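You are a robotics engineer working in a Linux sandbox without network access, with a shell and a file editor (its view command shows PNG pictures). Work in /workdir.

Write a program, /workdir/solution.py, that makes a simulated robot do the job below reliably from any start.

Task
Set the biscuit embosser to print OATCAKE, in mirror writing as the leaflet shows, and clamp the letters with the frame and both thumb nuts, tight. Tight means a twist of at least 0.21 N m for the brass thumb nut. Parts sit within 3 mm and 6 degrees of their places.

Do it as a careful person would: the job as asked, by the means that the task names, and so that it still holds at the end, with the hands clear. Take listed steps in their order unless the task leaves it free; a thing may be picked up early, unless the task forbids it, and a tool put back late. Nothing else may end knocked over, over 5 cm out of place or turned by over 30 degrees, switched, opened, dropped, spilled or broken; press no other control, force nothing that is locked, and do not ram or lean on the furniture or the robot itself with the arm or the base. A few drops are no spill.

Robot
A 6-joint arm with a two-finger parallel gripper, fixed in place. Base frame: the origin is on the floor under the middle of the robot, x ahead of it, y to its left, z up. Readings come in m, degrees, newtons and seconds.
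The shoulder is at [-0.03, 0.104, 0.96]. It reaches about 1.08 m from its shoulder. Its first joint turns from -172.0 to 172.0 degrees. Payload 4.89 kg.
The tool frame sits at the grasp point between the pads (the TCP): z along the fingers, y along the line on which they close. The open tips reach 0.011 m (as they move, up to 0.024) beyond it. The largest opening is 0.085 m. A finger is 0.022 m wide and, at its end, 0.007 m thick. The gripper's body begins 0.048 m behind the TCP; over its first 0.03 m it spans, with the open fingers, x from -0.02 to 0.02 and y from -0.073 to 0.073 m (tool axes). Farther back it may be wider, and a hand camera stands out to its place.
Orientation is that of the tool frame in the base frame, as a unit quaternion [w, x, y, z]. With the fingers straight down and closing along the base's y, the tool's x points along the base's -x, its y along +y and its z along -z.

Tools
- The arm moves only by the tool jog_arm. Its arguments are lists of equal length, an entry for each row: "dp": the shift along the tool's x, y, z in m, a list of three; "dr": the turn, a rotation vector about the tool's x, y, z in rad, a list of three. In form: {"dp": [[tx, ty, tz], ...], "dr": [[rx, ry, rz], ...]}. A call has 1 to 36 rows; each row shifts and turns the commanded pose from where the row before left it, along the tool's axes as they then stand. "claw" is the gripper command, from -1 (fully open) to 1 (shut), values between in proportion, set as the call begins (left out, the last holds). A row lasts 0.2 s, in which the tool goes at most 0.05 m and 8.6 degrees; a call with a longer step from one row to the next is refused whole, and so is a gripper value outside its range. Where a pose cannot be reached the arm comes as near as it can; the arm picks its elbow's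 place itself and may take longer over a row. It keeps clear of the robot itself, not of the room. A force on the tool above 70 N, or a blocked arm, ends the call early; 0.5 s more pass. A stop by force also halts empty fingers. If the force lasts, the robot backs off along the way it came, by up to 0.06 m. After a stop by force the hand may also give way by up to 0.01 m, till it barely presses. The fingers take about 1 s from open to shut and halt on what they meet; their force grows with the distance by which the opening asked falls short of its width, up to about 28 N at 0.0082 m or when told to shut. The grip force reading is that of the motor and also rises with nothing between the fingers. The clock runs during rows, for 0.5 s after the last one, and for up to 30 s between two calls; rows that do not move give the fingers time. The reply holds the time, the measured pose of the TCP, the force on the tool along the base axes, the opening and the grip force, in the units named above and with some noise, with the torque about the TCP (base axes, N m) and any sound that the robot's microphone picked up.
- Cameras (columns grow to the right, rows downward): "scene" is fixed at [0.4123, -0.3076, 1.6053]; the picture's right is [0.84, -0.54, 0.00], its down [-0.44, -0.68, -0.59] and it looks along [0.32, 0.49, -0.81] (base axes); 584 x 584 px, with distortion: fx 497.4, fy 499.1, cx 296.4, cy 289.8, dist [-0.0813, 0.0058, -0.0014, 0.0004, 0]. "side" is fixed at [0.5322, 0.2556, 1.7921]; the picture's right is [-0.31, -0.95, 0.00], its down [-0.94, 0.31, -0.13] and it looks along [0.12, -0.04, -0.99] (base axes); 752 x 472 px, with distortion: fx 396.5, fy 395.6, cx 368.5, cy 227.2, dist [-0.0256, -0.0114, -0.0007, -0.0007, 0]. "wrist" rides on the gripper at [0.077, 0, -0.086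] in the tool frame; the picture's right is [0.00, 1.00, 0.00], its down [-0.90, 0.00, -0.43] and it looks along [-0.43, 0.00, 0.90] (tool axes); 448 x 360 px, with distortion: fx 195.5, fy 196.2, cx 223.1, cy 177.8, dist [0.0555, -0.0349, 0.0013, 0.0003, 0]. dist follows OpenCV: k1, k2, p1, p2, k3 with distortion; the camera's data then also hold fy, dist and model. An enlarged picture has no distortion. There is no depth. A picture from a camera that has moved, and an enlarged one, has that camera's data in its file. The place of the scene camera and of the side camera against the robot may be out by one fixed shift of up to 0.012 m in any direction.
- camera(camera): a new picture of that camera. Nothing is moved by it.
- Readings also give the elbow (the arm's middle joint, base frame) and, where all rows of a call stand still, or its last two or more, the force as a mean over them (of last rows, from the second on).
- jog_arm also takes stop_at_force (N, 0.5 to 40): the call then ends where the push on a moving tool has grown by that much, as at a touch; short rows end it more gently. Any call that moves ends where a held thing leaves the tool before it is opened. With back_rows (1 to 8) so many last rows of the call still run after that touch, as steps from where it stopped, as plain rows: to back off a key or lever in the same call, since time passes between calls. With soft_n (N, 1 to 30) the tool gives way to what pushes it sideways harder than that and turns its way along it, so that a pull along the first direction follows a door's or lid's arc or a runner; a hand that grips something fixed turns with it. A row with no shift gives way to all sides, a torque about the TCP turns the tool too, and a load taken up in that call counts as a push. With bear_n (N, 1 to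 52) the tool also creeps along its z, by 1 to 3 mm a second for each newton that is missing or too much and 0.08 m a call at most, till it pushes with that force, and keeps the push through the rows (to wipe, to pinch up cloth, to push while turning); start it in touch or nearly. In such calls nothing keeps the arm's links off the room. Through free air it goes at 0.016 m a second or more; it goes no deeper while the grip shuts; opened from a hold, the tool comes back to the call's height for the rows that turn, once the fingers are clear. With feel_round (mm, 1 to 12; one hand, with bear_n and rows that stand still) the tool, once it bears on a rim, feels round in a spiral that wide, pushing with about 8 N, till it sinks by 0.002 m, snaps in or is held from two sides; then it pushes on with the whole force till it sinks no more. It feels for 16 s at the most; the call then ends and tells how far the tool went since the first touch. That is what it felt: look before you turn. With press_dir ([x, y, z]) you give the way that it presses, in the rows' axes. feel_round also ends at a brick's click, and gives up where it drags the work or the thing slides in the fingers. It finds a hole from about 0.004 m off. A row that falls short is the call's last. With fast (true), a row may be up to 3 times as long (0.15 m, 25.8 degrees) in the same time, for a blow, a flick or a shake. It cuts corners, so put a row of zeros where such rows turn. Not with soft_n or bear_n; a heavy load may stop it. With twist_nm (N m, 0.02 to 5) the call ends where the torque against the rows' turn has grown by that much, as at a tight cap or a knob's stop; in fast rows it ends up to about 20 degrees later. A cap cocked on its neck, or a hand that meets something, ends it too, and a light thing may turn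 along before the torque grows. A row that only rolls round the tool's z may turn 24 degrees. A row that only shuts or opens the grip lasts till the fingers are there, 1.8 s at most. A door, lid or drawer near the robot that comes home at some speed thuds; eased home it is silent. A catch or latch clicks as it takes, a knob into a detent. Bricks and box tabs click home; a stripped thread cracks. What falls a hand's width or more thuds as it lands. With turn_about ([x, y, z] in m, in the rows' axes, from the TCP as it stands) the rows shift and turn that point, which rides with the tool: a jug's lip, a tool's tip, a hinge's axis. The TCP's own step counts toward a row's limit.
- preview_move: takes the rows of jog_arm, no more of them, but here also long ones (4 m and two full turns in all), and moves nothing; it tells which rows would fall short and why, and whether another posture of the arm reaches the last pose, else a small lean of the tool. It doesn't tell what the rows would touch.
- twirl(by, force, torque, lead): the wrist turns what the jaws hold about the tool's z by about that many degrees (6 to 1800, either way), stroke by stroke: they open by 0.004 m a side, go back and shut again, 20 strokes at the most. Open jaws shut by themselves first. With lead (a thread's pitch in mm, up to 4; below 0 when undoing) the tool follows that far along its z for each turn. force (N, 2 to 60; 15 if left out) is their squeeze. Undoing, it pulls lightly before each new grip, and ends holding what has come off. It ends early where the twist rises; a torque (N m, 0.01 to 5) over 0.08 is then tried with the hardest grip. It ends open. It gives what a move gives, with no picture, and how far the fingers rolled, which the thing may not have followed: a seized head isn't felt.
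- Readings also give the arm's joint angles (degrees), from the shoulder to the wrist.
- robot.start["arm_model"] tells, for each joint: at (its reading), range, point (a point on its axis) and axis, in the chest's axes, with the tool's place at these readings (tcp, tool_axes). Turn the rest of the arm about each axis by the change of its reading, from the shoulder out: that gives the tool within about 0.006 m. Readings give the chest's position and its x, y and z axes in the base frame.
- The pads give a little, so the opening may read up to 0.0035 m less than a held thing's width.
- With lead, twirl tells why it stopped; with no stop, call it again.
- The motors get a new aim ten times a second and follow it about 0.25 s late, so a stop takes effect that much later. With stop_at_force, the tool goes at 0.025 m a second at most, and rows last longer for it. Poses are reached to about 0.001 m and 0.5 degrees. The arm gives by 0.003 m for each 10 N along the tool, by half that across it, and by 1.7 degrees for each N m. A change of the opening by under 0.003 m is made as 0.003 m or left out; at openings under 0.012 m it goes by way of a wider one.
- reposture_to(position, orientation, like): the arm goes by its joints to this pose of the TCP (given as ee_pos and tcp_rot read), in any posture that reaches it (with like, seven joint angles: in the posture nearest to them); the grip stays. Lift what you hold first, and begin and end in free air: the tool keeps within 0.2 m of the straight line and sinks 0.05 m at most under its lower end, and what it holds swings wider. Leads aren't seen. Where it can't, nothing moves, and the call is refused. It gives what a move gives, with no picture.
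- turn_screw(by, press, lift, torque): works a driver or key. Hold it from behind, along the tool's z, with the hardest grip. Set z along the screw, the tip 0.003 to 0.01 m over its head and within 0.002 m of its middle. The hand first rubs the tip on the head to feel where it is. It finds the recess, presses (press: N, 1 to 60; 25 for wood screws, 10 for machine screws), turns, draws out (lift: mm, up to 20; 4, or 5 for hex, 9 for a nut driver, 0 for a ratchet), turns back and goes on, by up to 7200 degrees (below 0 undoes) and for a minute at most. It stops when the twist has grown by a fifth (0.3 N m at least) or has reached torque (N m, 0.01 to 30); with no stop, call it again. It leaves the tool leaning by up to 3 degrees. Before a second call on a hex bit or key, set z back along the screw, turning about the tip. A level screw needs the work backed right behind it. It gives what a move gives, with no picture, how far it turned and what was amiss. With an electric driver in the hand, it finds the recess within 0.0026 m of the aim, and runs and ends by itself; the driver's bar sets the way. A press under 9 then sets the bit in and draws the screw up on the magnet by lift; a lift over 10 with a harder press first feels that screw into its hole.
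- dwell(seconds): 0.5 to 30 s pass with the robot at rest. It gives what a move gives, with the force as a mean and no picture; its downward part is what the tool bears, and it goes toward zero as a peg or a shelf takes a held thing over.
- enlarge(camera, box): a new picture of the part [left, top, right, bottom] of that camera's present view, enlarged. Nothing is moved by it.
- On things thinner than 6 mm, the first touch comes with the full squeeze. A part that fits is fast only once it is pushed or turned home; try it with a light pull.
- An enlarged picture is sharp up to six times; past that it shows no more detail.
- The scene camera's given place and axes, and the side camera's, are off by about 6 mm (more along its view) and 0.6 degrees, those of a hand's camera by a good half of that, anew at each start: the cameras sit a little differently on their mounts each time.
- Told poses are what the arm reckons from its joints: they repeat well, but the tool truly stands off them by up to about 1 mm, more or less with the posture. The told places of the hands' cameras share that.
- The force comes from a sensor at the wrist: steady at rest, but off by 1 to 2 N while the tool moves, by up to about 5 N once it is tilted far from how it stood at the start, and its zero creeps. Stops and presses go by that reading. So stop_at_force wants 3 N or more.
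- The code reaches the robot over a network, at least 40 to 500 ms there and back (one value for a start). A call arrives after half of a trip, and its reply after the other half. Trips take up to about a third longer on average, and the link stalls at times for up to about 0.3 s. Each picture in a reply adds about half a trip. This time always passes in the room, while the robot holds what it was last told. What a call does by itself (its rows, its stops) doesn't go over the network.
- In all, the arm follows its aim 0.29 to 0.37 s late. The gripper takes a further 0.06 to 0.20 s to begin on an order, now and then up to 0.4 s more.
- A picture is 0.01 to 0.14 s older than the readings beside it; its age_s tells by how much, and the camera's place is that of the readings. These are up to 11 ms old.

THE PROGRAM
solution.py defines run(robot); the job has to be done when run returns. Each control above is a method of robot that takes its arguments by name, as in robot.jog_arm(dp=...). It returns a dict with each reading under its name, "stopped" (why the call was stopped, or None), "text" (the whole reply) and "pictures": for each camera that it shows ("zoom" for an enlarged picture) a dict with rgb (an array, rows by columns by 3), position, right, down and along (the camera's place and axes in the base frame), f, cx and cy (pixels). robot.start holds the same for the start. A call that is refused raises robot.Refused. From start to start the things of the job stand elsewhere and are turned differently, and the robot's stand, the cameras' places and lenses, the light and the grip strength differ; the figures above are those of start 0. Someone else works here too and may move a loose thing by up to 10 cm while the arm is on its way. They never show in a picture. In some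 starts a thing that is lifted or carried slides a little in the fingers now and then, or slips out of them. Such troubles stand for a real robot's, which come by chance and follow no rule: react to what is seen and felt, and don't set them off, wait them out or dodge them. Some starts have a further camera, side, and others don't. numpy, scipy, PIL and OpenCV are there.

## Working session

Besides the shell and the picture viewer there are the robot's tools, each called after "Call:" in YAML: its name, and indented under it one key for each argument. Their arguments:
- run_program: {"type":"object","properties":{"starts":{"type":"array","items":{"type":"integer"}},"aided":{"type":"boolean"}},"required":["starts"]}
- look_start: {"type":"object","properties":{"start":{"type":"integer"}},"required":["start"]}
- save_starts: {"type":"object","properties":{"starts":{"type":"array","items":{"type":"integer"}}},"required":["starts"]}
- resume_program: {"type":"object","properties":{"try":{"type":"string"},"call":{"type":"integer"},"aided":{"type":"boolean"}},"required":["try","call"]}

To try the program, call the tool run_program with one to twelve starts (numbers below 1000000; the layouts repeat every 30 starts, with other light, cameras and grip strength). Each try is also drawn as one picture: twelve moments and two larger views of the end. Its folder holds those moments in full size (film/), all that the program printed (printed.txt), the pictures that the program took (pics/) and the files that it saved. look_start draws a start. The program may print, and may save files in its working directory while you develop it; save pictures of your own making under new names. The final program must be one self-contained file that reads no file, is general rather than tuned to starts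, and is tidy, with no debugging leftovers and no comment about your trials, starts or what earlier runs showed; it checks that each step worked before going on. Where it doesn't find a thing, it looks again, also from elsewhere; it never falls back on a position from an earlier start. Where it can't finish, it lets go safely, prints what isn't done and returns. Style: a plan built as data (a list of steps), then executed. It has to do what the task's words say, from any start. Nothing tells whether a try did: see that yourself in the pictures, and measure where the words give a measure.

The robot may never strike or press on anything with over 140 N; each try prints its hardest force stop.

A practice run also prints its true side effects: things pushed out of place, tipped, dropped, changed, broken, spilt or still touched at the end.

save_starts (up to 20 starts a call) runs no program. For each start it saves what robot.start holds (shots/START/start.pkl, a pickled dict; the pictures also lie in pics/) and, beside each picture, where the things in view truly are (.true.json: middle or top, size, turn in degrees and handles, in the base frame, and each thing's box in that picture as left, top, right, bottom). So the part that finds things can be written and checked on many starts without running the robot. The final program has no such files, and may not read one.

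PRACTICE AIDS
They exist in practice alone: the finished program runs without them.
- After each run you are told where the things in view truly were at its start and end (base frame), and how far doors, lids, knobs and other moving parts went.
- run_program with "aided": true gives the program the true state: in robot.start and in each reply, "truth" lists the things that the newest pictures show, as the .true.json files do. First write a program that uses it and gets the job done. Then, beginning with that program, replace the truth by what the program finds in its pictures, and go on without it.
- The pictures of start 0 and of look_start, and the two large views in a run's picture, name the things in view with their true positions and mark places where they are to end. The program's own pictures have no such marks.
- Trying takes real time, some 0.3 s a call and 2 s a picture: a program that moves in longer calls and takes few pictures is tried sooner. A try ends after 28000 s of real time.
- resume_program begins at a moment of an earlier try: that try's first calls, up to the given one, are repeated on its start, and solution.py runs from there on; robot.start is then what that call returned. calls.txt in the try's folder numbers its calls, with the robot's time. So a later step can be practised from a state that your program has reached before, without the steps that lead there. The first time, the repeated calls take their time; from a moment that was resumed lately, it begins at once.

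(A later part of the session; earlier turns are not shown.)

```bash
cd /workdir && ls && cat build.sh && wc -l src/*.py dev/*.py && cat src/p0_head.py src/p1_shapes.py
```

```text
__pycache__
build.sh
dev
pics
runs
shots
solution.py
src
start0
#!/bin/bash
# usage: build.sh [extra files]; concatenates the sources into solution.py
cd /workdir
if [ $# -eq 0 ]; then cat src/p[0-9]*.py > solution.py; else cat src/p[0-9]*.py "$@" > solution.py; fi
python3 -m py_compile solution.py && wc -l solution.py
   97 src/p0_head.py
  190 src/p1_shapes.py
  232 src/p2_vision.py
  131 src/p3_arm.py
  138 src/p4_find.py
   83 src/p5_bench.py
   76 src/p6_eyes.py
   43 dev/base.py
  117 dev/exp1.py
   30 dev/exp2.py
   47 dev/exp3.py
   34 dev/exp4.py
   26 dev/exp5.py
   38 dev/expbase.py
   62 dev/geo.py
   25 dev/geo2.py
   16 dev/h1.py
   14 dev/h2.py
   26 dev/lib.py
   39 dev/m1.py
   25 dev/m2.py
    9 dev/sheet.py
   12 dev/t1.py
   18 dev/t2.py
   12 dev/truth.py
 1540 total
"""Sets the biscuit embosser to print OATCAKE and clamps the letters.

The wrist camera is calibrated on the spot, and every part is measured by
fitting its known shape to enlarged pictures.  The job is the list of steps
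that make_plan() builds; each step is checked before the next one begins.
Lengths are in metres and angles in radians unless a name says otherwise.
"""
from dataclasses import dataclass
from functools import lru_cache
from itertools import combinations, product

import cv2
import numpy as np
from scipy.spatial.transform import Rotation

MM = 1e-3
DEG = np.pi / 180
X, Y, Z = np.eye(3)


class Trouble(Exception):
    """An action did not work out; the step may be tried again."""


# ---------------------------------------------------------------- poses

def turn(vector):
    """The 4x4 pose that only turns, by a rotation vector."""
    pose = np.eye(4)
    pose[:3, :3] = cv2.Rodrigues(np.asarray(vector, float))[0]
    return pose


def shift(vector):
    """The 4x4 pose that only shifts."""
    pose = np.eye(4)
    pose[:3, 3] = vector
    return pose


def from_axes(x, z, origin=(0, 0, 0)):
    """The pose with this z axis whose x axis is as near to x as can be."""
    z = unit(z)
    x = unit(x - z * (x @ z))
    pose = shift(origin)
    pose[:3, :3] = np.column_stack([x, np.cross(z, x), z])
    return pose


def level_pose(origin, yaw):
    return shift(origin) @ turn(Z * yaw)


def inverse(pose):
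    result = np.eye(4)
    result[:3, :3] = pose[:3, :3].T
    result[:3, 3] = -pose[:3, :3].T @ pose[:3, 3]
    return result


def apply(pose, points):
    return np.asarray(points) @ pose[:3, :3].T + pose[:3, 3]


def unit(vectors):
    vectors = np.asarray(vectors, float)
    return vectors / np.maximum(np.linalg.norm(vectors, axis=-1, keepdims=True), 1e-12)


def rotation_vector(pose):
    return Rotation.from_matrix(pose[:3, :3]).as_rotvec()


def gap(a, b):
    """Distance and angle between two poses."""
    step = inverse(a) @ b
    return np.linalg.norm(step[:3, 3]), np.linalg.norm(rotation_vector(step))


def between(a, b, share):
    """The pose that lies this share of the straight way from a to b."""
    step = inverse(a) @ b
    return a @ shift(share * step[:3, 3]) @ turn(share * rotation_vector(step))


def yaw_of(pose):
    return np.arctan2(pose[1, 0], pose[0, 0])


def tilt_of(pose):
    return np.arccos(np.clip(pose[2, 2], -1, 1))


def heading(angle):
    return np.array([np.cos(angle), np.sin(angle), 0.0])


# ---------------------------------------------------------------- shapes

WHITE, RED, STEEL, GREEN, BRASS, BLUE, HOLE, BLACK = range(8)


class Shape:
    """A rigid body of convex prisms: (outline, bottom, top, colour), in mm."""

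    def __init__(self, prisms, spacing=1.5, bevel=0.0):
        self.prisms, self.bevel = prisms, bevel * MM
        normals, offsets, self.first_face, corners, edges = [], [], [], [], []
        for outline, low, high, colour in prisms:
            outline, low, high, count = np.asarray(outline, float) * MM, low * MM, high * MM, len(outline)
            under = np.column_stack([outline, np.full(count, low)])
            over = np.column_stack([outline, np.full(count, high)])
            sides = unit(np.cross(np.roll(under, -1, 0) - under, Z))
            self.first_face.append(len(offsets))
            normals += [*sides, Z, -Z]
            offsets += [*np.sum(sides * under, 1), high, -low]
            corners += [*under, *over]
            for i in range(count):
                j = (i + 1) % count
                edges += [(over[i], over[j], sides[i], Z, colour),
                          (under[i], under[j], sides[i], -Z, colour),
                          (under[j], over[j], sides[i], sides[j], colour)]
        self.normals, self.offsets, self.corners = np.array(normals), np.array(offsets), np.array(corners)
        self.colours = np.array([prism[3] for prism in prisms])
        self.middle = (self.corners.min(0) + self.corners.max(0)) / 2
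        self.radius = np.linalg.norm(self.corners - self.middle, axis=1).max()
        self._sample_edges(edges, spacing * MM)

    def _sample_edges(self, edges, spacing):
        rows = []
        for number, (start, end, left, right, colour) in enumerate(edges):
            length = np.linalg.norm(end - start)
            if length < 0.3 * MM:
                continue
            count = max(1, round(length / spacing))
            for share in (np.arange(count) + 0.5) / count:
                rows.append([*(start + share * (end - start)), *((end - start) / length),
                             *left, *right, colour, number])
        rows = np.array(rows)
        self.edge_points, self.edge_ways = rows[:, 0:3], rows[:, 3:6]
        self.edge_faces = rows[:, 6:9], rows[:, 9:12]
        self.edge_colours, self.edge_numbers = rows[:, 12].astype(int), rows[:, 13].astype(int)

    def distance(self, points):
        """A lower bound on each point's distance from the body; below 0 inside."""
        beyond = points @ self.normals.T - self.offsets
        return np.maximum.reduceat(beyond, self.first_face, axis=1).min(1)

    def cast(self, origin, rays):
        """Range (inf for a miss), colour and face normal where each ray first hits."""
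        slope = rays @ self.normals.T
        slope[np.abs(slope) < 1e-9] = 1e-9
        crossing = (self.offsets - self.normals @ origin) / slope
        entering = np.where(slope < 0, crossing, -np.inf)
        enters = np.maximum.reduceat(entering, self.first_face, axis=1)
        leaves = np.minimum.reduceat(np.where(slope > 0, crossing, np.inf), self.first_face, axis=1)
        enters[(enters > leaves) | (enters < 0)] = np.inf
        ranges = enters.min(1)
        return ranges, self.colours[enters.argmin(1)], self.normals[(entering == ranges[:, None]).argmax(1)]


def box(xs, ys, zs, colour):
    (x0, x1), (y0, y1) = sorted(xs), sorted(ys)
    return [(x0, y0), (x1, y0), (x1, y1), (x0, y1)], min(zs), max(zs), colour


def disc(x, radius, zs, colour, sides=16):
    angles = np.arange(sides) * 2 * np.pi / sides
    return np.column_stack([x + radius * np.cos(angles), radius * np.sin(angles)]), *zs, colour


def stroke(start, end):
    """One raised bar of a letter."""
    way = unit(np.subtract(end, start))
    side = 1.4 * np.array([-way[1], way[0]])
    start, end = start - 0.75 * way, end + 0.75 * way
    return [start - side, end - side, end + side, start + side], 28, 31, RED


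# The mirrored letters as lines on a block's face, in mm, with y towards the letter's top.
GLYPHS = {
    "O": [[(-3.1, 9.1), (3.1, 9.1), (6.9, 4.5), (6.9, -4.5), (3.1, -9.1), (-3.1, -9.1), (-6.9, -4.5),
           (-6.9, 4.5), (-3.1, 9.1)]],
    "A": [[(-6.9, -9.1), (0, 9.1), (6.9, -9.1)], [(-4.4, -3.2), (4.4, -3.2)]],
    "T": [[(-7, 9.1), (7, 9.1)], [(0, 9.1), (0, -9.1)]],
    "C": [[(-6.9, 5.2), (-3.3, 9.1), (3.3, 9.1), (6.9, 4.5), (6.9, -4.5), (3.3, -9.1), (-3.3, -9.1),
           (-6.9, -5.2)]],
    "K": [[(6.2, 9.1), (6.2, -9.1)], [(6.2, -1.5), (-6.3, 9.1)], [(1.7, 2.8), (-6.9, -9.1)]],
    "E": [[(-6.3, 9.1), (6.2, 9.1), (6.2, -9.1), (-6.3, -9.1)], [(6.2, 0), (-3.6, 0)]],
    "L": [[(5.5, 9.1), (5.5, -9.1), (-6.3, -9.1)]],
    "R": [[(6.2, -9.1), (6.2, 9.1), (-3.5, 9.1), (-6.2, 6.2), (-6.2, 2.3), (-3.6, 0), (6.2, 0)],
          [(-0.4, 0), (-6.6, -9.1)]],
}
POCKET_PITCH, POCKET_FLOOR, POCKET_RIM = 26.0, 12.0, 20.0
STUD_X, STUD_TOP = 112.0, 48.0
FOOT_HEIGHT, BLOCK_HEIGHT, FRAME_THICKNESS, NUT_HEIGHT = 10.0, 31.0, 6.0, 16.0
BOARD = 390.0, 170.0, 10.0    # half length, half width, thickness


def block_prisms(lines):
    body = [box((-11, 11), (-18, 18), (0, FOOT_HEIGHT), WHITE), box((-11, 11), (-13, 13), (FOOT_HEIGHT, 28), WHITE)]
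    return body + [stroke(*pair) for line in lines for pair in zip(line, line[1:])]


def bed_prisms():
    walls = POCKET_FLOOR, POCKET_RIM
    prisms = [box((-130, 130), (-30, 30), (0, POCKET_FLOOR), STEEL)]
    for sign in (-1, 1):
        prisms += [box((-130, 130), (sign * 18.8, sign * 30), walls, STEEL),
                   box((sign * 89.6, sign * 130), (-18.8, 18.8), walls, STEEL),
                   disc(sign * STUD_X, 4, (POCKET_RIM, STUD_TOP), STEEL)]
    for x in (np.arange(6) - 2.5) * POCKET_PITCH:
        prisms.append(box((x - 1.4, x + 1.4), (-18.8, 18.8), walls, STEEL))
    return prisms


def frame_prisms():
    prisms = []
    for sign in (-1, 1):
        prisms += [box((-92, 92), (sign * 14, sign * 26), (0, FRAME_THICKNESS), GREEN),
                   box((sign * 92, sign * 128), (-26, 26), (0, FRAME_THICKNESS), GREEN),
                   disc(sign * STUD_X, 5, (FRAME_THICKNESS, FRAME_THICKNESS + 0.02), HOLE)]
    return prisms


SHAPES = {letter: Shape(block_prisms(lines), 1.0, 0.5) for letter, lines in GLYPHS.items()}
SHAPES.update(
    blank=Shape(block_prisms([]), 1.0, 0.5),
    bed=Shape(bed_prisms(), 2.0, 0.5),
    frame=Shape(frame_prisms(), 2.0, 0.3),
    nut=Shape([disc(0, 15.08, (5, NUT_HEIGHT), BRASS, 12), disc(0, 8, (0, 5), BRASS),
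               disc(0, 4.3, (NUT_HEIGHT, NUT_HEIGHT + 0.02), HOLE), disc(0, 4.3, (-0.02, 0), HOLE)], 1.0),
    stud=Shape([disc(0, 4, (-18, 0), STEEL)], 1.0, 0.8),
    lump=Shape([disc(0, 24, (0, 34), WHITE, 8)], 5.0),
    rests=Shape([box((x - 6, x + 6), (-36, 36), (-14, 0), BLUE) for x in (-100, 100)], 4.0),
    board=Shape([box((-BOARD[0], BOARD[0]), (-BOARD[1], BOARD[1]), (-BOARD[2], 0), BLUE)], 8.0, 2.0),
    table=Shape([box((-900, 900), (-600, 600), (-100, -BOARD[2]), WHITE),
                 box((-900, -560), (-600, 600), (-100, 90), WHITE),
                 box((560, 900), (-600, 600), (-100, 90), WHITE)], 200.0),
    leaflet=Shape([box((-250, 250), (0, 120), (-20, 345), WHITE)], 20.0))


@dataclass(eq=False)
class Thing:
    """A body and its pose in the base frame.  Every part's origin is under its middle."""
    kind: str
    pose: np.ndarray
    seat: np.ndarray = None    # its pose on the bed, once it is fitted
    twist: float = 0.0         # how tight a nut has been turned, in N m

    @property
    def shape(self):
        return SHAPES[self.kind]

    @property
    def body(self):
        return self.shape, self.pose

    @property
    def middle(self):
        return apply(self.pose, self.shape.middle)

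    @property
    def corners(self):
        return apply(self.pose, self.shape.corners)


def tip_reach(opening):
    """How far the finger tips stand beyond the TCP; the fingers swing on links."""
    return np.sqrt(0.0571 ** 2 - (opening / 2 - 0.0049) ** 2) - 0.0325


@lru_cache(maxsize=None)
def hand_shape(opening_mm):
    """The gripper and its camera in the tool frame."""
    half, tip = opening_mm / 2, tip_reach(opening_mm * MM) / MM
    prisms = [box((-20, 20), (-42, 42), (-100, -48), BLACK), disc(0, 42, (-190, -95), BLACK, 8),
              box((64, 90), (-14, 14), (-105, -80), BLACK), box((38, 101), (-14, 14), (-130, -92), BLACK),
              box((-56, -20), (-22, 22), (-130, -84), BLACK)]
    for sign in (-1, 1):
        prisms += [box((-11, 11), (sign * half, sign * (half + 7)), (tip - 38, tip), BLACK),
                   box((-8, 8), (sign * (half + 7), sign * (half + 14)), (tip - 38, tip - 4), BLACK),
                   box((-18, 18), (sign * half, sign * (half + 35)), (tip - 62, tip - 38), BLACK),
                   box((-20, 20), (sign * 20, sign * 73), (-105, tip - 62), BLACK)]
    return Shape(prisms, 5.0)
```

```bash
cd /workdir && cat src/p2_vision.py src/p3_arm.py
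```

```text
# ---------------------------------------------------------------- pictures

class Lens:
    """What is known about a camera beyond what its pictures tell."""

    def __init__(self):
        self.mount = np.eye(4)
        self.gains = np.ones(3, np.float32)


def camera_pose(picture):
    pose = shift(picture["position"])
    axes = np.column_stack([picture[axis] for axis in ("right", "down", "along")])
    pose[:3, :3] = Rotation.from_matrix(axes).as_matrix()
    return pose


class View:
    """An enlarged picture, and the bodies (shape, pose) that were in its way."""

    def __init__(self, picture, lens, hand=None):
        self.lens, self.told = lens, camera_pose(picture)
        self.f, self.centre = picture["f"], np.array([picture["cx"], picture["cy"]])
        self.rgb = cv2.GaussianBlur(np.asarray(picture["rgb"], np.float32), (0, 0), 0.8)
        self.size = np.array(self.rgb.shape[1::-1])
        self.hand = [hand] if hand else []

    @property
    def pose(self):
        return self.told @ self.lens.mount

    @property
    def origin(self):
        return self.pose[:3, 3]

    def project(self, points):
        local = apply(inverse(self.pose), points)
        return self.centre + self.f * local[..., :2] / np.maximum(local[..., 2:], 1e-6)

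    def rays(self, pixels):
        flat = (np.asarray(pixels, float) - self.centre) / self.f
        return unit(np.concatenate([flat, np.ones_like(flat[..., :1])], -1) @ self.pose[:3, :3].T)

    def on_level(self, pixels, z):
        rays = self.rays(pixels)
        return self.origin + rays * (z - self.origin[2]) / rays[..., 2:]

    def pixel_size(self, points):
        return apply(inverse(self.pose), points)[..., 2] / self.f

    def inside(self, pixels, margin=0):
        return np.all((pixels >= margin) & (pixels <= self.size - 1 - margin), axis=-1)

    def shows(self, points, margin=0):
        """Which of the points lie in the picture and not behind the hand."""
        points = np.atleast_2d(points)
        ranges = cast(self.hand, self.origin, unit(points - self.origin))[0]
        return self.inside(self.project(points), margin) & (ranges > np.linalg.norm(points - self.origin, axis=1))

    def mask(self, colour):
        r, g, b = np.moveaxis(self.rgb * self.lens.gains + 4, -1, 0)
        if colour == RED:
            return (r > 1.65 * g) & (r > 1.5 * b) & (g < 1.45 * b) & (r > g + 22)
        if colour == BRASS:
            return (r > 1.75 * b) & (g > 1.45 * b) & (r > g) & (r < 1.7 * g) & (r > b + 20)
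        if colour == GREEN:
            return (g > 1.25 * r) & (g > 1.12 * b) & (g > r + 8)
        return (b > 1.25 * r) & (b > 1.08 * g) & (b > r + 8)


def sample(image, pixels):
    """The image at fractional pixels, given as a grid (rows, columns, 2)."""
    return cv2.remap(np.asarray(image, np.float32), np.asarray(pixels, np.float32), None, cv2.INTER_LINEAR)


def cast(bodies, origin, rays):
    """Range, colour and normal of each ray's first hit among bodies (shape, pose)."""
    ranges, colours, normals = np.full(len(rays), np.inf), np.full(len(rays), -1), np.zeros((len(rays), 3))
    for shape, pose in bodies:
        towards = apply(pose, shape.middle) - origin
        near = np.nonzero(np.linalg.norm(np.cross(rays, towards), axis=1) < shape.radius)[0]
        if len(near):
            hit, colour, normal = shape.cast(apply(inverse(pose), origin), rays[near] @ pose[:3, :3])
            first = hit < ranges[near]
            near = near[first]
            ranges[near], colours[near], normals[near] = hit[first], colour[first], normal[first] @ pose[:3, :3].T
    return ranges, colours, normals


# ---------------------------------------------------------------- fitting a shape to pictures

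# The mix of r, g and b that rises on entering a patch of each colour.
COLOUR_STEP = {RED: (0.9, -0.9, 0.0), GREEN: (-0.5, 1.5, -1.0)}


class Outline:
    """The points on a body's edges that one view ought to show."""

    def __init__(self, view, shape, pose, others):
        self.view = view
        points = apply(pose, shape.edge_points)
        pixel = np.median(view.pixel_size(points))
        rays = unit(points - view.origin)
        across = np.cross(rays, shape.edge_ways @ pose[:3, :3].T)
        kept = np.nonzero(view.inside(view.project(points), 4) & (np.linalg.norm(across, axis=1) > 0.3))[0]
        hidden = cast([(shape, pose), *others, *view.hand], view.origin, rays[kept])[0]
        kept = kept[hidden > np.linalg.norm(points[kept] - view.origin, axis=1) - 0.15 * MM]
        points, across, own = points[kept], unit(across[kept]), shape.edge_colours[kept]

        step = across * max(0.4 * MM, 1.5 * pixel)
        (range_a, colour_a, normal_a), (range_b, colour_b, normal_b) = (
            cast([(shape, pose)], view.origin, unit(points + sign * step - view.origin)) for sign in (1, -1))
        border = (colour_a != colour_b) & ((colour_a == own) | (colour_b == own))
        jump = np.abs(np.minimum(range_a, 9) - np.minimum(range_b, 9)) > 4 * MM
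        fold = (colour_a == own) & (colour_b == own) & (jump | (np.sum(normal_a * normal_b, 1) < 0.7))
        coloured = np.isin(own, list(COLOUR_STEP))
        useful = (border & ((own != WHITE) | ((colour_a != RED) & (colour_b != RED)))) | (fold & ~coloured)
        for sign in (4, -4):
            beside = unit(points + sign * step - view.origin)
            useful &= cast(view.hand, view.origin, beside)[0] > np.linalg.norm(points - view.origin, axis=1)

        local = across @ pose[:3, :3]
        left, right = (faces[kept] for faces in shape.edge_faces)
        outward = local * np.sign(np.sum(local * (left + right), 1))[:, None]
        grazing = (np.sum(outward * left, 1) > 0) & (np.sum(outward * right, 1) > 0)
        rounding = np.where(grazing[:, None], outward, unit(left + right)) - (left + right)
        rounding[np.sum(left * right, 1) > 0.5] = 0
        self.points = (shape.edge_points[kept] + shape.bevel * rounding)[useful]
        self.across = (local * np.where(colour_b == own, -1, 1)[:, None])[useful]
        self.colours, self.numbers = own[useful], shape.edge_numbers[kept][useful]
        self.weights = np.where(coloured, 1.0, np.where(border, 0.6, 0.25))[useful]

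    def search(self, pose, reach, slip=(0, 0)):
        """Looks across each edge, up to reach (m) to either side, for the step that shows it."""
        view, points = self.view, apply(pose, self.points)
        pixels = view.project(points)
        self.normals = unit(view.project(points + 1e-4 * self.across @ pose[:3, :3].T) - pixels)
        pixels = pixels + slip
        span = max(2.5, reach / np.median(view.pixel_size(points)))
        offsets = np.linspace(-span, span, 2 * int(min(span * 1.5, 30)) + 1)
        lines = pixels[:, None] + offsets[:, None] * self.normals[:, None]
        step = max(0.75, offsets[1] - offsets[0]) * self.normals[:, None]
        rise = (sample(view.rgb, lines + step) - sample(view.rgb, lines - step)) * view.lens.gains
        smooth, count = rise.copy(), np.ones(len(rise))
        for by in (-1, 1):
            same = np.roll(self.numbers, by) == self.numbers
            smooth[same] += np.roll(rise, by, 0)[same]
            count += same
        smooth /= count[:, None, None]
        strength = np.linalg.norm(smooth, axis=2) / 1.7
        for colour, mix in COLOUR_STEP.items():
            strength[self.colours == colour] = np.maximum(smooth[self.colours == colour] @ np.float32(mix), 0)
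        strength[~view.inside(lines, 2)] = 0
        peaks = (strength[:, 1:-1] >= strength[:, :-2]) & (strength[:, 1:-1] > strength[:, 2:])
        appeal = peaks * np.sqrt(strength[:, 1:-1]) * np.exp(-(offsets[1:-1] / span) ** 2)
        best, rows = appeal.argmax(1) + 1, np.arange(len(points))
        before, top, after = (strength[rows, best + i] for i in (-1, 0, 1))
        vertex = np.clip(0.5 * (before - after) / np.minimum(before - 2 * top + after, -1e-6), -0.5, 0.5)
        self.found = pixels + (offsets[best] + vertex * (offsets[1] - offsets[0]))[:, None] * self.normals
        self.trust = (appeal.max(1) > 0) * np.clip((top - 2.0) / 6.0, 0, 1)

    def residuals(self, pose, slip=(0, 0)):
        """Misfit in pixels, and its slopes for a twist of the body and of the camera."""
        view, points = self.view, apply(pose, self.points)
        local = apply(inverse(view.pose), points)
        misfit = np.sum((view.project(points) + slip - self.found) * self.normals, 1)
        depth = -np.sum(self.normals * local[:, :2], 1) / local[:, 2]
        slope = np.column_stack([self.normals, depth]) * view.f / local[:, 2:]
        in_body = slope @ view.pose[:3, :3].T @ pose[:3, :3]
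        return (misfit, np.hstack([in_body, np.cross(self.points, in_body)]),
                -np.hstack([slope, np.cross(local, slope)]))


# How far a fit may stray from its guess: shifts along, then turns about, the body's x, y and z.
FREE = (0.02, 0.02, 0.02, 0.5, 0.5, 0.5)
LEVEL = (0.02, 0.02, 0.02, 1e-6, 1e-6, 0.5)
SLIDING = (0.02, 0.02, 1e-7, 1e-6, 1e-6, 0.5)
MOUNT_PLAY = (3 * MM,) * 3 + (0.5 * DEG,) * 3
POSE_SCATTER = 0.15 * MM


def twist_of(pose):
    return np.concatenate([pose[:3, 3], rotation_vector(pose)])


def fit(shape, guess, views, others=(), play=FREE, reaches=(3, 1.5, 0.8, 0.5), calibrate=False):
    """Moves a shape onto its edges in the views, searching as far as each of reaches (mm) in turn.

    Returns the pose and the share of its edges that were found there.  With
    calibrate, the mount of the views' camera is fitted as well.
    """
    pose, lens, slips = guess.copy(), views[0].lens, np.zeros((len(views), 2))
    scatter = [POSE_SCATTER / view.pixel_size(apply(guess, shape.middle)) for view in views]
    stiffness = np.concatenate([play, MOUNT_PLAY if calibrate else [1e-9] * 6, np.repeat(scatter, 2)]) ** -2.0
    outlines = []
    for stage, reach in enumerate(reaches):
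        if stage == 0 or reaches[stage - 1] > 1:
            outlines = [(i, Outline(view, shape, pose, others)) for i, view in enumerate(views)]
            outlines = [(i, outline) for i, outline in outlines if len(outline.points) >= 8]
        if not outlines:
            return guess, 0.0
        for _ in range(2):
            for i, outline in outlines:
                outline.search(pose, reach * MM, slips[i])
            for _ in range(3):
                strayed = np.concatenate([twist_of(inverse(guess) @ pose), twist_of(lens.mount) * calibrate,
                                          slips.ravel()])
                normal, pull = np.diag(stiffness), stiffness * strayed
                for i, outline in outlines:
                    misfit, body, camera = outline.residuals(pose, slips[i])
                    slopes = np.zeros((len(misfit), len(stiffness)))
                    slopes[:, :12] = np.hstack([body, camera])
                    slopes[:, 12 + 2 * i:14 + 2 * i] = outline.normals
                    scale = max(0.7, 0.3 * reach * MM / POSE_SCATTER * scatter[i])
                    weights = outline.weights * outline.trust / (1 + (misfit / scale) ** 2) / scale ** 2 / 4
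                    normal += slopes.T @ (slopes * weights[:, None])
                    pull += slopes.T @ (weights * misfit)
                size = np.sqrt(np.diag(normal))
                step = -np.linalg.solve(normal / np.outer(size, size), pull / size) / size
                pose = pose @ shift(step[:3]) @ turn(step[3:6])
                if calibrate:
                    lens.mount = lens.mount @ shift(step[6:9]) @ turn(step[9:12])
                slips += step[12:].reshape(-1, 2)
    found = total = 0.0
    for i, outline in outlines:
        allowed = max(1.0, 0.3 * MM / POSE_SCATTER * scatter[i])
        close = np.abs(outline.residuals(pose, slips[i])[0]) < allowed
        found += np.sum(outline.weights * outline.trust * close)
        total += np.sum(outline.weights)
    return pose, found / total


# ---------------------------------------------------------------- the arm

FINGERS_DOWN = np.diag([-1.0, 1.0, -1.0, 1.0])
STILL = np.eye(4)
WIDEST = 0.085
SIGHT = 12 * DEG    # from the tool's axis to the middle of the camera's free view


def tool_pose(reply):
    pose = shift(reply["ee_pos"])
    pose[:3, :3] = Rotation.from_quat(np.roll(reply["tcp_rot"], -1)).as_matrix()
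    return pose


class Linkage:
    """The arm's geometry: a turret, two links in an upright plane and an offset wrist."""

    def __init__(self, start):
        model = start["arm_model"]
        points, side = np.array(model["point"]) + start["chest position"], np.array(model["axis"][1])
        self.shoulder = points[0]
        self.links = [np.linalg.norm(np.cross(points[i] - points[j], side)) for i, j in ((3, 1), (4, 3))]
        self.offset = (points[5] - points[0]) @ side
        self.knuckle = (points[5] - points[6]) @ model["axis"][5]
        self.hand = (points[6] - points[5]) @ model["axis"][6] + np.linalg.norm(
            np.add(model["tcp"], start["chest position"]) - points[6])
        self.roll_limit = (model["range"][6][1] - 6) * DEG

    def solve(self, pose):
        """The turret's angle, the last joint's angle, the reach to spare and the wrist's three centres."""
        last = apply(pose, -self.hand * Z)
        out = last - self.shoulder
        turret = np.arctan2(out[1], out[0]) - np.arcsin(self.offset / max(np.hypot(*out[:2]), self.offset))
        side = heading(turret + np.pi / 2)
        axis = unit(np.cross(side, pose[:3, 2]))
        middle = last + self.knuckle * axis
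        first = middle - self.offset * side
        roll = np.arctan2(np.cross(axis, pose[:3, 0]) @ pose[:3, 2], axis @ pose[:3, 0])
        return turret, roll, sum(self.links) - np.linalg.norm(first - self.shoulder), np.array([first, middle, last])

    def reaches(self, pose, spare=0.006, roll_spare=0.0):
        _, roll, left, _ = self.solve(pose)
        return left > spare and abs(roll) < self.roll_limit - roll_spare

    def outward(self, point):
        return unit((point - self.shoulder) * (1, 1, 0))

    def split(self, pose):
        """A tool orientation as a lean (rotation vector) and a yaw that the last joint can unwind to."""
        lean = np.cross(-Z, pose[:3, 2])
        lean = unit(lean) * np.arctan2(np.linalg.norm(lean), -pose[2, 2])
        yaw = yaw_of(turn(-lean) @ pose @ FINGERS_DOWN)
        turret, roll, _, _ = self.solve(pose)
        return lean, yaw + 2 * np.pi * np.round((turret - roll - yaw) / (2 * np.pi))

    def swing(self, start, end, share):
        """A pose on the way from start to end that keeps within the last joint's range."""
        (lean_a, yaw_a), (lean_b, yaw_b) = self.split(start), self.split(end)
        return (shift(start[:3, 3] + share * (end[:3, 3] - start[:3, 3])) @ turn(lean_a + share * (lean_b - lean_a))
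                @ turn(Z * (yaw_a + share * (yaw_b - yaw_a))) @ FINGERS_DOWN)


class Arm:
    """Turns poses into rows of jog_arm and takes the wrist camera's pictures."""

    def __init__(self, robot):
        self.robot, self.linkage, self.lens = robot, Linkage(robot.start), Lens()
        self.read(robot.start)
        self.aim, self.readings = self.pose, 1
        picture = robot.start["pictures"]["wrist"]
        self.camera = inverse(self.pose) @ camera_pose(picture)
        self.f, self.centre = picture["f"], np.array([picture["cx"], picture["cy"]])
        self.picture_size = np.array(picture["rgb"].shape[1::-1])

    def read(self, reply):
        self.pose, self.opening = tool_pose(reply), reply["gripper_width"]
        self.force, self.torque = np.array(reply["wrist_force"]), np.array(reply["ft_torque"])
        return reply

    def rows(self, steps, **options):
        """Runs rows given as relative poses; returns why they ended early, if they did."""
        for first in range(0, len(steps), 36):
            dp, dr = np.hsplit(np.array([twist_of(step) for step in steps[first:first + 36]]), 2)
            reply = self.read(self.robot.jog_arm(dp=dp.tolist(), dr=dr.tolist(), **options))
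            if reply["stopped"] or "bear_n" in options:
                self.aim, self.readings = self.pose, 0
                return reply["stopped"]
            for row in zip(dp, dr):
                self.aim = self.aim @ shift(row[0]) @ turn(row[1])
        return None

    def move(self, *poses, stride=0.04, rest=False, **options):
        """Goes through the poses in straight lines.  A rest, in free air, improves the reckoned aim."""
        way = [self.aim]
        for pose in poses:
            start = way[-1]
            distance, angle = gap(start, pose)
            count = int(max(distance / stride, angle / (8 * DEG))) + 1
            way += [between(start, pose, (i + 1) / count) for i in range(count)]
        stopped = self.rows([inverse(a) @ b for a, b in zip(way, way[1:])] + [STILL] * 2 * rest, **options)
        if rest and not stopped:
            self.readings += 1
            self.aim = between(self.aim, self.pose, max(1 / self.readings, 0.25))
        return stopped

    def set_opening(self, opening):
        self.rows([STILL], claw=claw_for(opening))

    def look(self, points=None):
        """An enlarged picture of the points, or else of all that the wrist camera sees."""
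        low, size = np.zeros(2), self.picture_size
        if points is not None:
            local = apply(inverse(self.pose @ self.camera @ self.lens.mount), points)
            pixels = np.clip(self.centre + self.f * local[:, :2] / np.maximum(local[:, 2:], 0.01), 0, size)
            span = size * np.clip((np.ptp(pixels, axis=0) / size).max(), 1 / 6, 1)
            low, size = np.clip((pixels.min(0) + pixels.max(0) - span) / 2, 0, size - span), span
        reply = self.robot.enlarge(camera="wrist", box=[int(round(edge)) for edge in (*low, *(low + size))])
        return View(reply["pictures"]["zoom"], self.lens, (hand_shape(round(self.opening / MM)), self.pose))

    def viewpoint(self, point, ray, distance, yaw):
        """The tool pose from which the camera sees the point along the ray, clear of the fingers."""
        tool = turn(Z * yaw) @ FINGERS_DOWN
        sight = tool[:3, :3] @ [-np.sin(SIGHT), 0, np.cos(SIGHT)]
        tool = turn(unit(np.cross(sight, ray)) * np.arccos(np.clip(sight @ ray, -1, 1))) @ tool
        return shift(point - distance * ray - (tool @ self.camera)[:3, 3]) @ tool


def claw_for(opening):
    return float(np.clip(1 - 2 * opening / WIDEST, -1, 1))
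```

```bash
cd /workdir && cat src/p4_find.py src/p5_bench.py src/p6_eyes.py
```

```text
# ---------------------------------------------------------------- finding things

def patches(mask, least, bridge=0):
    """The pixels (column, row) of each patch of the mask, largest first; small gaps are bridged."""
    grown = cv2.dilate(mask.astype(np.uint8), np.ones((2 * bridge + 1,) * 2, np.uint8))
    labels = cv2.connectedComponents(grown)[1] * mask
    sizes = np.bincount(labels.ravel())[1:]
    return [np.argwhere(labels == i + 1)[:, ::-1] for i in np.argsort(-sizes) if sizes[i] >= least]


def oblong(points):
    """Pose, length and width of the least rectangle round level points; its x points to the right."""
    middle, sides, angle = cv2.minAreaRect(np.float32(points[:, :2] / MM))
    yaw = angle * DEG + (np.pi / 2 if sides[1] > sides[0] else 0)
    return level_pose([middle[0] * MM, middle[1] * MM, points[0, 2]], yaw % np.pi - np.pi), max(sides), min(sides)


def find_board(view):
    """The board's known size tells its height."""
    for pixels in patches(view.mask(BLUE), 1500):
        if not view.inside(pixels, 2).all():
            continue
        _, length, width = oblong(view.on_level(pixels, view.origin[2] - 1))
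        if abs(width / length * BOARD[0] / BOARD[1] - 1) < 0.15:
            guess = oblong(view.on_level(pixels, view.origin[2] - 2 * BOARD[0] / length))[0]
            pose, score = fit(SHAPES["board"], guess, [view], play=LEVEL, reaches=(12, 6, 3))
            if score > 0.4:
                return pose
    return None


def find_frame(view, board):
    green = np.argwhere(view.mask(GREEN))[:, ::-1]
    near = np.zeros(view.rgb.shape[:2], bool)
    local = apply(inverse(board), view.on_level(green, board[2, 3])) / MM
    near[tuple(green[(abs(local[:, 0]) < BOARD[0] + 100) & (abs(local[:, 1] + 60) < BOARD[1] + 60)].T[::-1])] = True
    for pixels in patches(near, 100, 2):
        guess, length, width = oblong(view.on_level(pixels, board[2, 3] + 0.02))
        if abs(length - 256) < 30 and width < 80:
            return guess @ shift(-Z * FRAME_THICKNESS * MM)
    return None


def find_bed(view, board):
    """The bed is where a bar of its size covers most of what is neither board nor frame."""
    side, cell = 440, 2 * MM
    steps = (np.arange(side) - side / 2) * cell
    grid = np.stack([*np.meshgrid(steps, steps), np.full((side, side), POCKET_RIM * MM)], -1)
    other = ~(view.mask(BLUE) | view.mask(GREEN))
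    best = 0.5, None
    for angle in np.arange(-90, 90, 2) * DEG:
        points = apply(turn(Z * angle), grid)
        cover = sample(other, view.project(apply(board, points)))
        cover[(abs(points[..., :2]) > np.multiply(BOARD[:2], MM) - 8 * MM).any(-1)] = 0
        merit = 2 * cv2.blur(cover, (130, 30)) - 1.25 * cv2.blur(cover, (140, 42))
        if merit.max() > best[0]:
            best = merit.max(), board @ level_pose(points.reshape(-1, 3)[merit.argmax()] * (1, 1, 0), angle)
    return best[1]


def fit_thing(kind, guess, views, others, play, reaches=(3, 1.5, 0.8, 0.5)):
    """As fit(), but a nut's flats may stand at any angle."""
    phases = (0, 10, 20) if kind == "nut" else (0,)
    return max((fit(SHAPES[kind], guess @ turn(Z * phase * DEG), views, others, play, reaches) for phase in phases),
               key=lambda result: result[1])


def orientations(tilts, spins):
    """Rotations whose z axes spread evenly over the tilts, each spun about its z (all in degrees)."""
    poses = [turn(heading(side) * tilt * DEG) for tilt in tilts
             for side in np.linspace(0, 2 * np.pi, max(1, round(22 * np.sin(tilt * DEG))), endpoint=False)]
    return np.array([pose @ turn(Z * spin * DEG) for pose in poses for spin in spins])


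def into_outlines(corners, rotations, sightings, ground=None):
    """Shifts each rotation of the corners so that their hull fills the sighted patches (view, pixels).

    Returns the poses and their misfits.  With a ground, the origins lie on that level.
    """
    normals, offsets = [], []
    for (view, pixels), angle in product(sightings, np.arange(12) * np.pi / 6):
        way = heading(angle)[:2]
        extreme = pixels[(pixels @ way).argmax()] + 0.5 * way
        normals.append(unit(np.cross(*view.rays([extreme + (-way[1], way[0]), extreme]))))
        offsets.append(normals[-1] @ view.origin)
    normals = np.array(normals)
    room = offsets - (normals @ rotations[:, :3, :3] @ corners.T).max(2)
    poses = rotations.copy()
    if ground is None:
        poses[:, :3, 3] = room @ np.linalg.pinv(normals).T
    else:
        poses[:, :2, 3] = (room - ground * normals[:, 2]) @ np.linalg.pinv(normals[:, :2]).T
        poses[:, 2, 3] = ground
    return poses, np.abs(room - poses[:, :3, 3] @ normals.T).mean(1)


def likeness(letter, poses, sightings):
    """For each pose, how well the letter's strokes agree with the red in the views."""
    face = np.array(list(product(np.linspace(-9, 9, 13), np.linspace(-12, 12, 17), [29.5]))) * MM
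    ink = (SHAPES[letter].distance(face) < 0.3 * MM).astype(float)
    points = face @ np.swapaxes(poses[:, :3, :3], 1, 2) + poses[:, None, :3, 3]
    total = 0
    for view, _ in sightings:
        red = sample(view.mask(RED), view.project(points))
        facing = np.sum(unit(view.origin - poses[:, :3, 3]) * poses[:, :3, 2], 1) > 0.15
        total += facing * (red @ (ink - ink.mean())) / (red.std(1) + 0.05) / (ink.std() * len(ink))
    return total / len(sightings)


def guesses_for(colour, sightings, ground):
    """The likeliest (kind, pose) for patches of a colour: upright on the ground, or else in any pose."""
    tilts = [0] if ground is not None else range(0, 181, 15)
    if colour == RED:
        rotations = orientations([tilt for tilt in tilts if tilt < 130], range(0, 360, 10))
        sightings, ranked = sorted(sightings, key=lambda sighting: -len(sighting[1]))[:2], []
        for letter in GLYPHS:
            poses = into_outlines(SHAPES[letter].corners[16:], rotations, sightings, ground)[0]
            merit = likeness(letter, poses, sightings)
            ranked += [(merit[i], letter, poses[i]) for i in np.argsort(-merit)[:1 if len(tilts) == 1 else 3]]
        return [entry[1:] for entry in sorted(ranked, key=lambda entry: -entry[0])[:3 if len(tilts) == 1 else 8]]
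    kind, spins = ("nut", [0]) if colour == BRASS else ("blank", range(0, 180, 15))
    subsets = [sightings] if len(sightings) < 3 else combinations(sightings, len(sightings) - 1)
    guesses = []
    for subset in subsets:
        poses, misfit = into_outlines(SHAPES[kind].corners, orientations(tilts, spins), subset, ground)
        guesses += [(misfit[i], kind, poses[i]) for i in np.argsort(misfit)[:3]]
    return [entry[1:] for entry in sorted(guesses, key=lambda entry: entry[0])[:6]]


def identify(colour, sightings, views, others, ground=None):
    """The thing that best explains the sighted patches, and its score."""
    play = FREE if ground is None else SLIDING
    results = [(kind, *fit_thing(kind, guess, views, others, play))
               for kind, guess in guesses_for(colour, sightings, ground)]
    kind, pose, score = max(results, key=lambda result: result[2])
    return Thing(kind, pose), score


# ---------------------------------------------------------------- the bench and what is in the way

CRUISE = 0.062    # above the board, clear of the studs and the nuts on them


def separation(a, b, enough=0.02):
    """The distance between two bodies (shape, pose), as far as it is under enough."""
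    least = enough
    for (shape, pose), (other, other_pose) in ((a, b), (b, a)):
        points = apply(inverse(other_pose) @ pose, shape.edge_points)
        points = points[((points > other.corners.min(0) - enough) & (points < other.corners.max(0) + enough)).all(1)]
        if len(points):
            least = min(least, other.distance(points).min())
    return least


def lowest(bodies):
    return min(apply(pose, shape.corners)[:, 2].min() for shape, pose in bodies)


def square(point, half):
    return point + np.array(list(product((-half, half), (-half, half), [0])))


class Bench:
    """The board, the things on and round it, and the room that they leave."""

    def __init__(self, board, linkage):
        self.board, self.linkage = Thing("board", board), linkage
        self.things, self.rests = [], []

    @property
    def level(self):
        return self.board.pose[2, 3]

    @property
    def fixtures(self):
        """The leaflet leans back from the board's far edge."""
        leaflet = self.board.pose @ shift(Y * BOARD[1] * MM) @ turn(-X * 37 * DEG)
        return [self.board, Thing("table", self.board.pose), Thing("leaflet", leaflet), *self.rests]

    def one(self, kind):
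        return next((thing for thing in self.things if thing.kind == kind), None)

    def fitted(self):
        return [thing for thing in self.things if thing.seat is not None]

    def at_seat(self, seat):
        return next((thing for thing in self.fitted() if gap(thing.seat, seat)[0] < 0.01), None)

    def bodies(self, *left_out):
        return [thing.body for thing in self.things if thing not in left_out]

    def put_bed(self, pose):
        self.one("bed").pose = pose
        for thing in self.fitted():
            thing.pose = pose @ thing.seat

    def inset(self, points):
        """How far inside the board's edge the points lie."""
        return (np.multiply(BOARD[:2], MM) - abs(apply(inverse(self.board.pose), points)[..., :2])).min(-1)

    def ground_at(self, point):
        return self.level - (BOARD[2] * MM if self.inset(point) < 0 else 0)

    def room(self, body, *left_out):
        """The body's distance from the nearest thing or fixture."""
        middle = apply(body[1], body[0].middle)
        return min((separation(body, other.body) for other in self.things + self.fixtures if other not in left_out
                    and np.linalg.norm(other.middle - middle) < body[0].radius + other.shape.radius + 0.02),
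                   default=0.02)

    def hand_room(self, tool, opening, *left_out):
        """As room(), for the hand; nothing where the arm cannot reach or its wrist would be in the way."""
        if not self.linkage.reaches(tool):
            return -1.0
        wrist = self.linkage.solve(tool)[3]
        if wrist[:, 2].min() < self.level + 0.10 or any(
                other.shape.distance(apply(inverse(other.pose), wrist)).min() < 0.085 for other in self.fixtures):
            return -1.0
        return self.room((hand_shape(round(opening / MM)), tool), *left_out)


# ---------------------------------------------------------------- getting about and looking

# Where the camera looks for the board, in the base frame: the point, the slant and the distance.
LOOKOUTS = [((0.80, 0.15, 0.75), 24, 0.62), ((0.75, -0.2, 0.75), 20, 0.7), ((0.65, 0.45, 0.75), 20, 0.7),
            ((0.55, 0.1, 0.75), 8, 0.75)]
# Views of one spot: the bearing from straight out and the slant in degrees, and the distance.
ROUND = [(-135, 42, 0.2), (-45, 42, 0.2), (45, 42, 0.2), (135, 42, 0.2)]
CALIBRATION = [(0, 5, 0.28), (-100, 28, 0.17), (0, 52, 0.18), (0, -8, 0.17), (100, 28, 0.17)]


class Scout:
    """Moves the arm about above the bench and keeps the bench up to date."""

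    def __init__(self, robot):
        self.arm = Arm(robot)
        self.linkage = self.arm.linkage
        self.bench = None
        self.held, self.hold = None, None    # the thing in the fingers and its pose in the tool frame

    def load(self, tool):
        """The bodies that move with the tool."""
        hand = [(hand_shape(round(self.arm.opening / MM)), tool)]
        return hand + ([(self.held.shape, tool @ self.hold)] if self.held else [])

    def lifted(self, tool):
        if self.bench is None:
            return tool
        return shift(Z * max(0, self.bench.level + CRUISE - lowest(self.load(tool)))) @ tool

    def passable(self, tool):
        if self.bench is None:
            return self.linkage.reaches(tool)
        return self.bench.hand_room(tool, self.arm.opening, self.held) > 4 * MM

    def route(self, goal):
        """Poses that lead up, across and down to the goal; they bow towards the robot where they must."""
        start = self.arm.aim
        turned = np.abs(np.subtract(self.linkage.split(start)[1], self.linkage.split(goal)[1]))
        count = int(max(gap(start, goal)[0] / 0.038, max(gap(start, goal)[1], turned) / (7.4 * DEG))) + 1
        inward = -self.linkage.outward((start[:3, 3] + goal[:3, 3]) / 2)
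        for bow in (0, 0.03, 0.07, 0.15):
            way = [self.lifted(shift(bow * np.sin(np.pi * share) * (inward + 0.4 * Z))
                               @ self.linkage.swing(start, goal, share)) for share in np.linspace(0, 1, count + 1)]
            if all(self.passable(pose) for pose in way[1:-1]):
                return [pose for pose, before in zip(way + [goal], [start] + way) if sum(gap(pose, before)) > 1e-4]
        raise Trouble("there is no free way for the arm")

    def travel(self, goal, opening=None):
        grip = {} if opening is None else {"claw": claw_for(opening)}
        stopped = self.arm.move(*self.route(goal), stride=0.048, rest=True, **grip)
        if stopped:
            raise Trouble(f"the arm was stopped on its way ({stopped})")
        if self.held:
            self.held.pose = self.arm.pose @ self.hold

    def view_of(self, point, half, bearing, slant, distance, yaw=None):
        """Pictures a square round the point from about that bearing and slant, or from nearer the robot."""
        outward = self.linkage.outward(point)
        bearing = np.arctan2(outward[1], outward[0]) + bearing * DEG
        ray = heading(bearing) * np.sin(slant * DEG) - Z * np.cos(slant * DEG)
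        for lean, back in product((0, 0.15, 0.3, 0.5, 0.8, 1.2), (0, 0.03, 0.06)):
            tool = self.arm.viewpoint(point, unit(ray + lean * outward), distance + back,
                                      bearing if yaw is None else yaw)
            if self.linkage.reaches(tool, 0.02) and self.passable(tool) and np.allclose(self.lifted(tool), tool):
                self.travel(tool, None if self.held else WIDEST)
                return self.arm.look(square(point, half))
        return None

    def views_of(self, point, half, stations):
        """Pictures of the point from the stations, in the order that turns the hand least."""
        if self.linkage.solve(self.arm.aim)[1] < 0:
            stations = sorted(stations, key=lambda station: -station[0])
        views = [self.view_of(point, half, *station) for station in stations]
        return [view for view in views if view]
```

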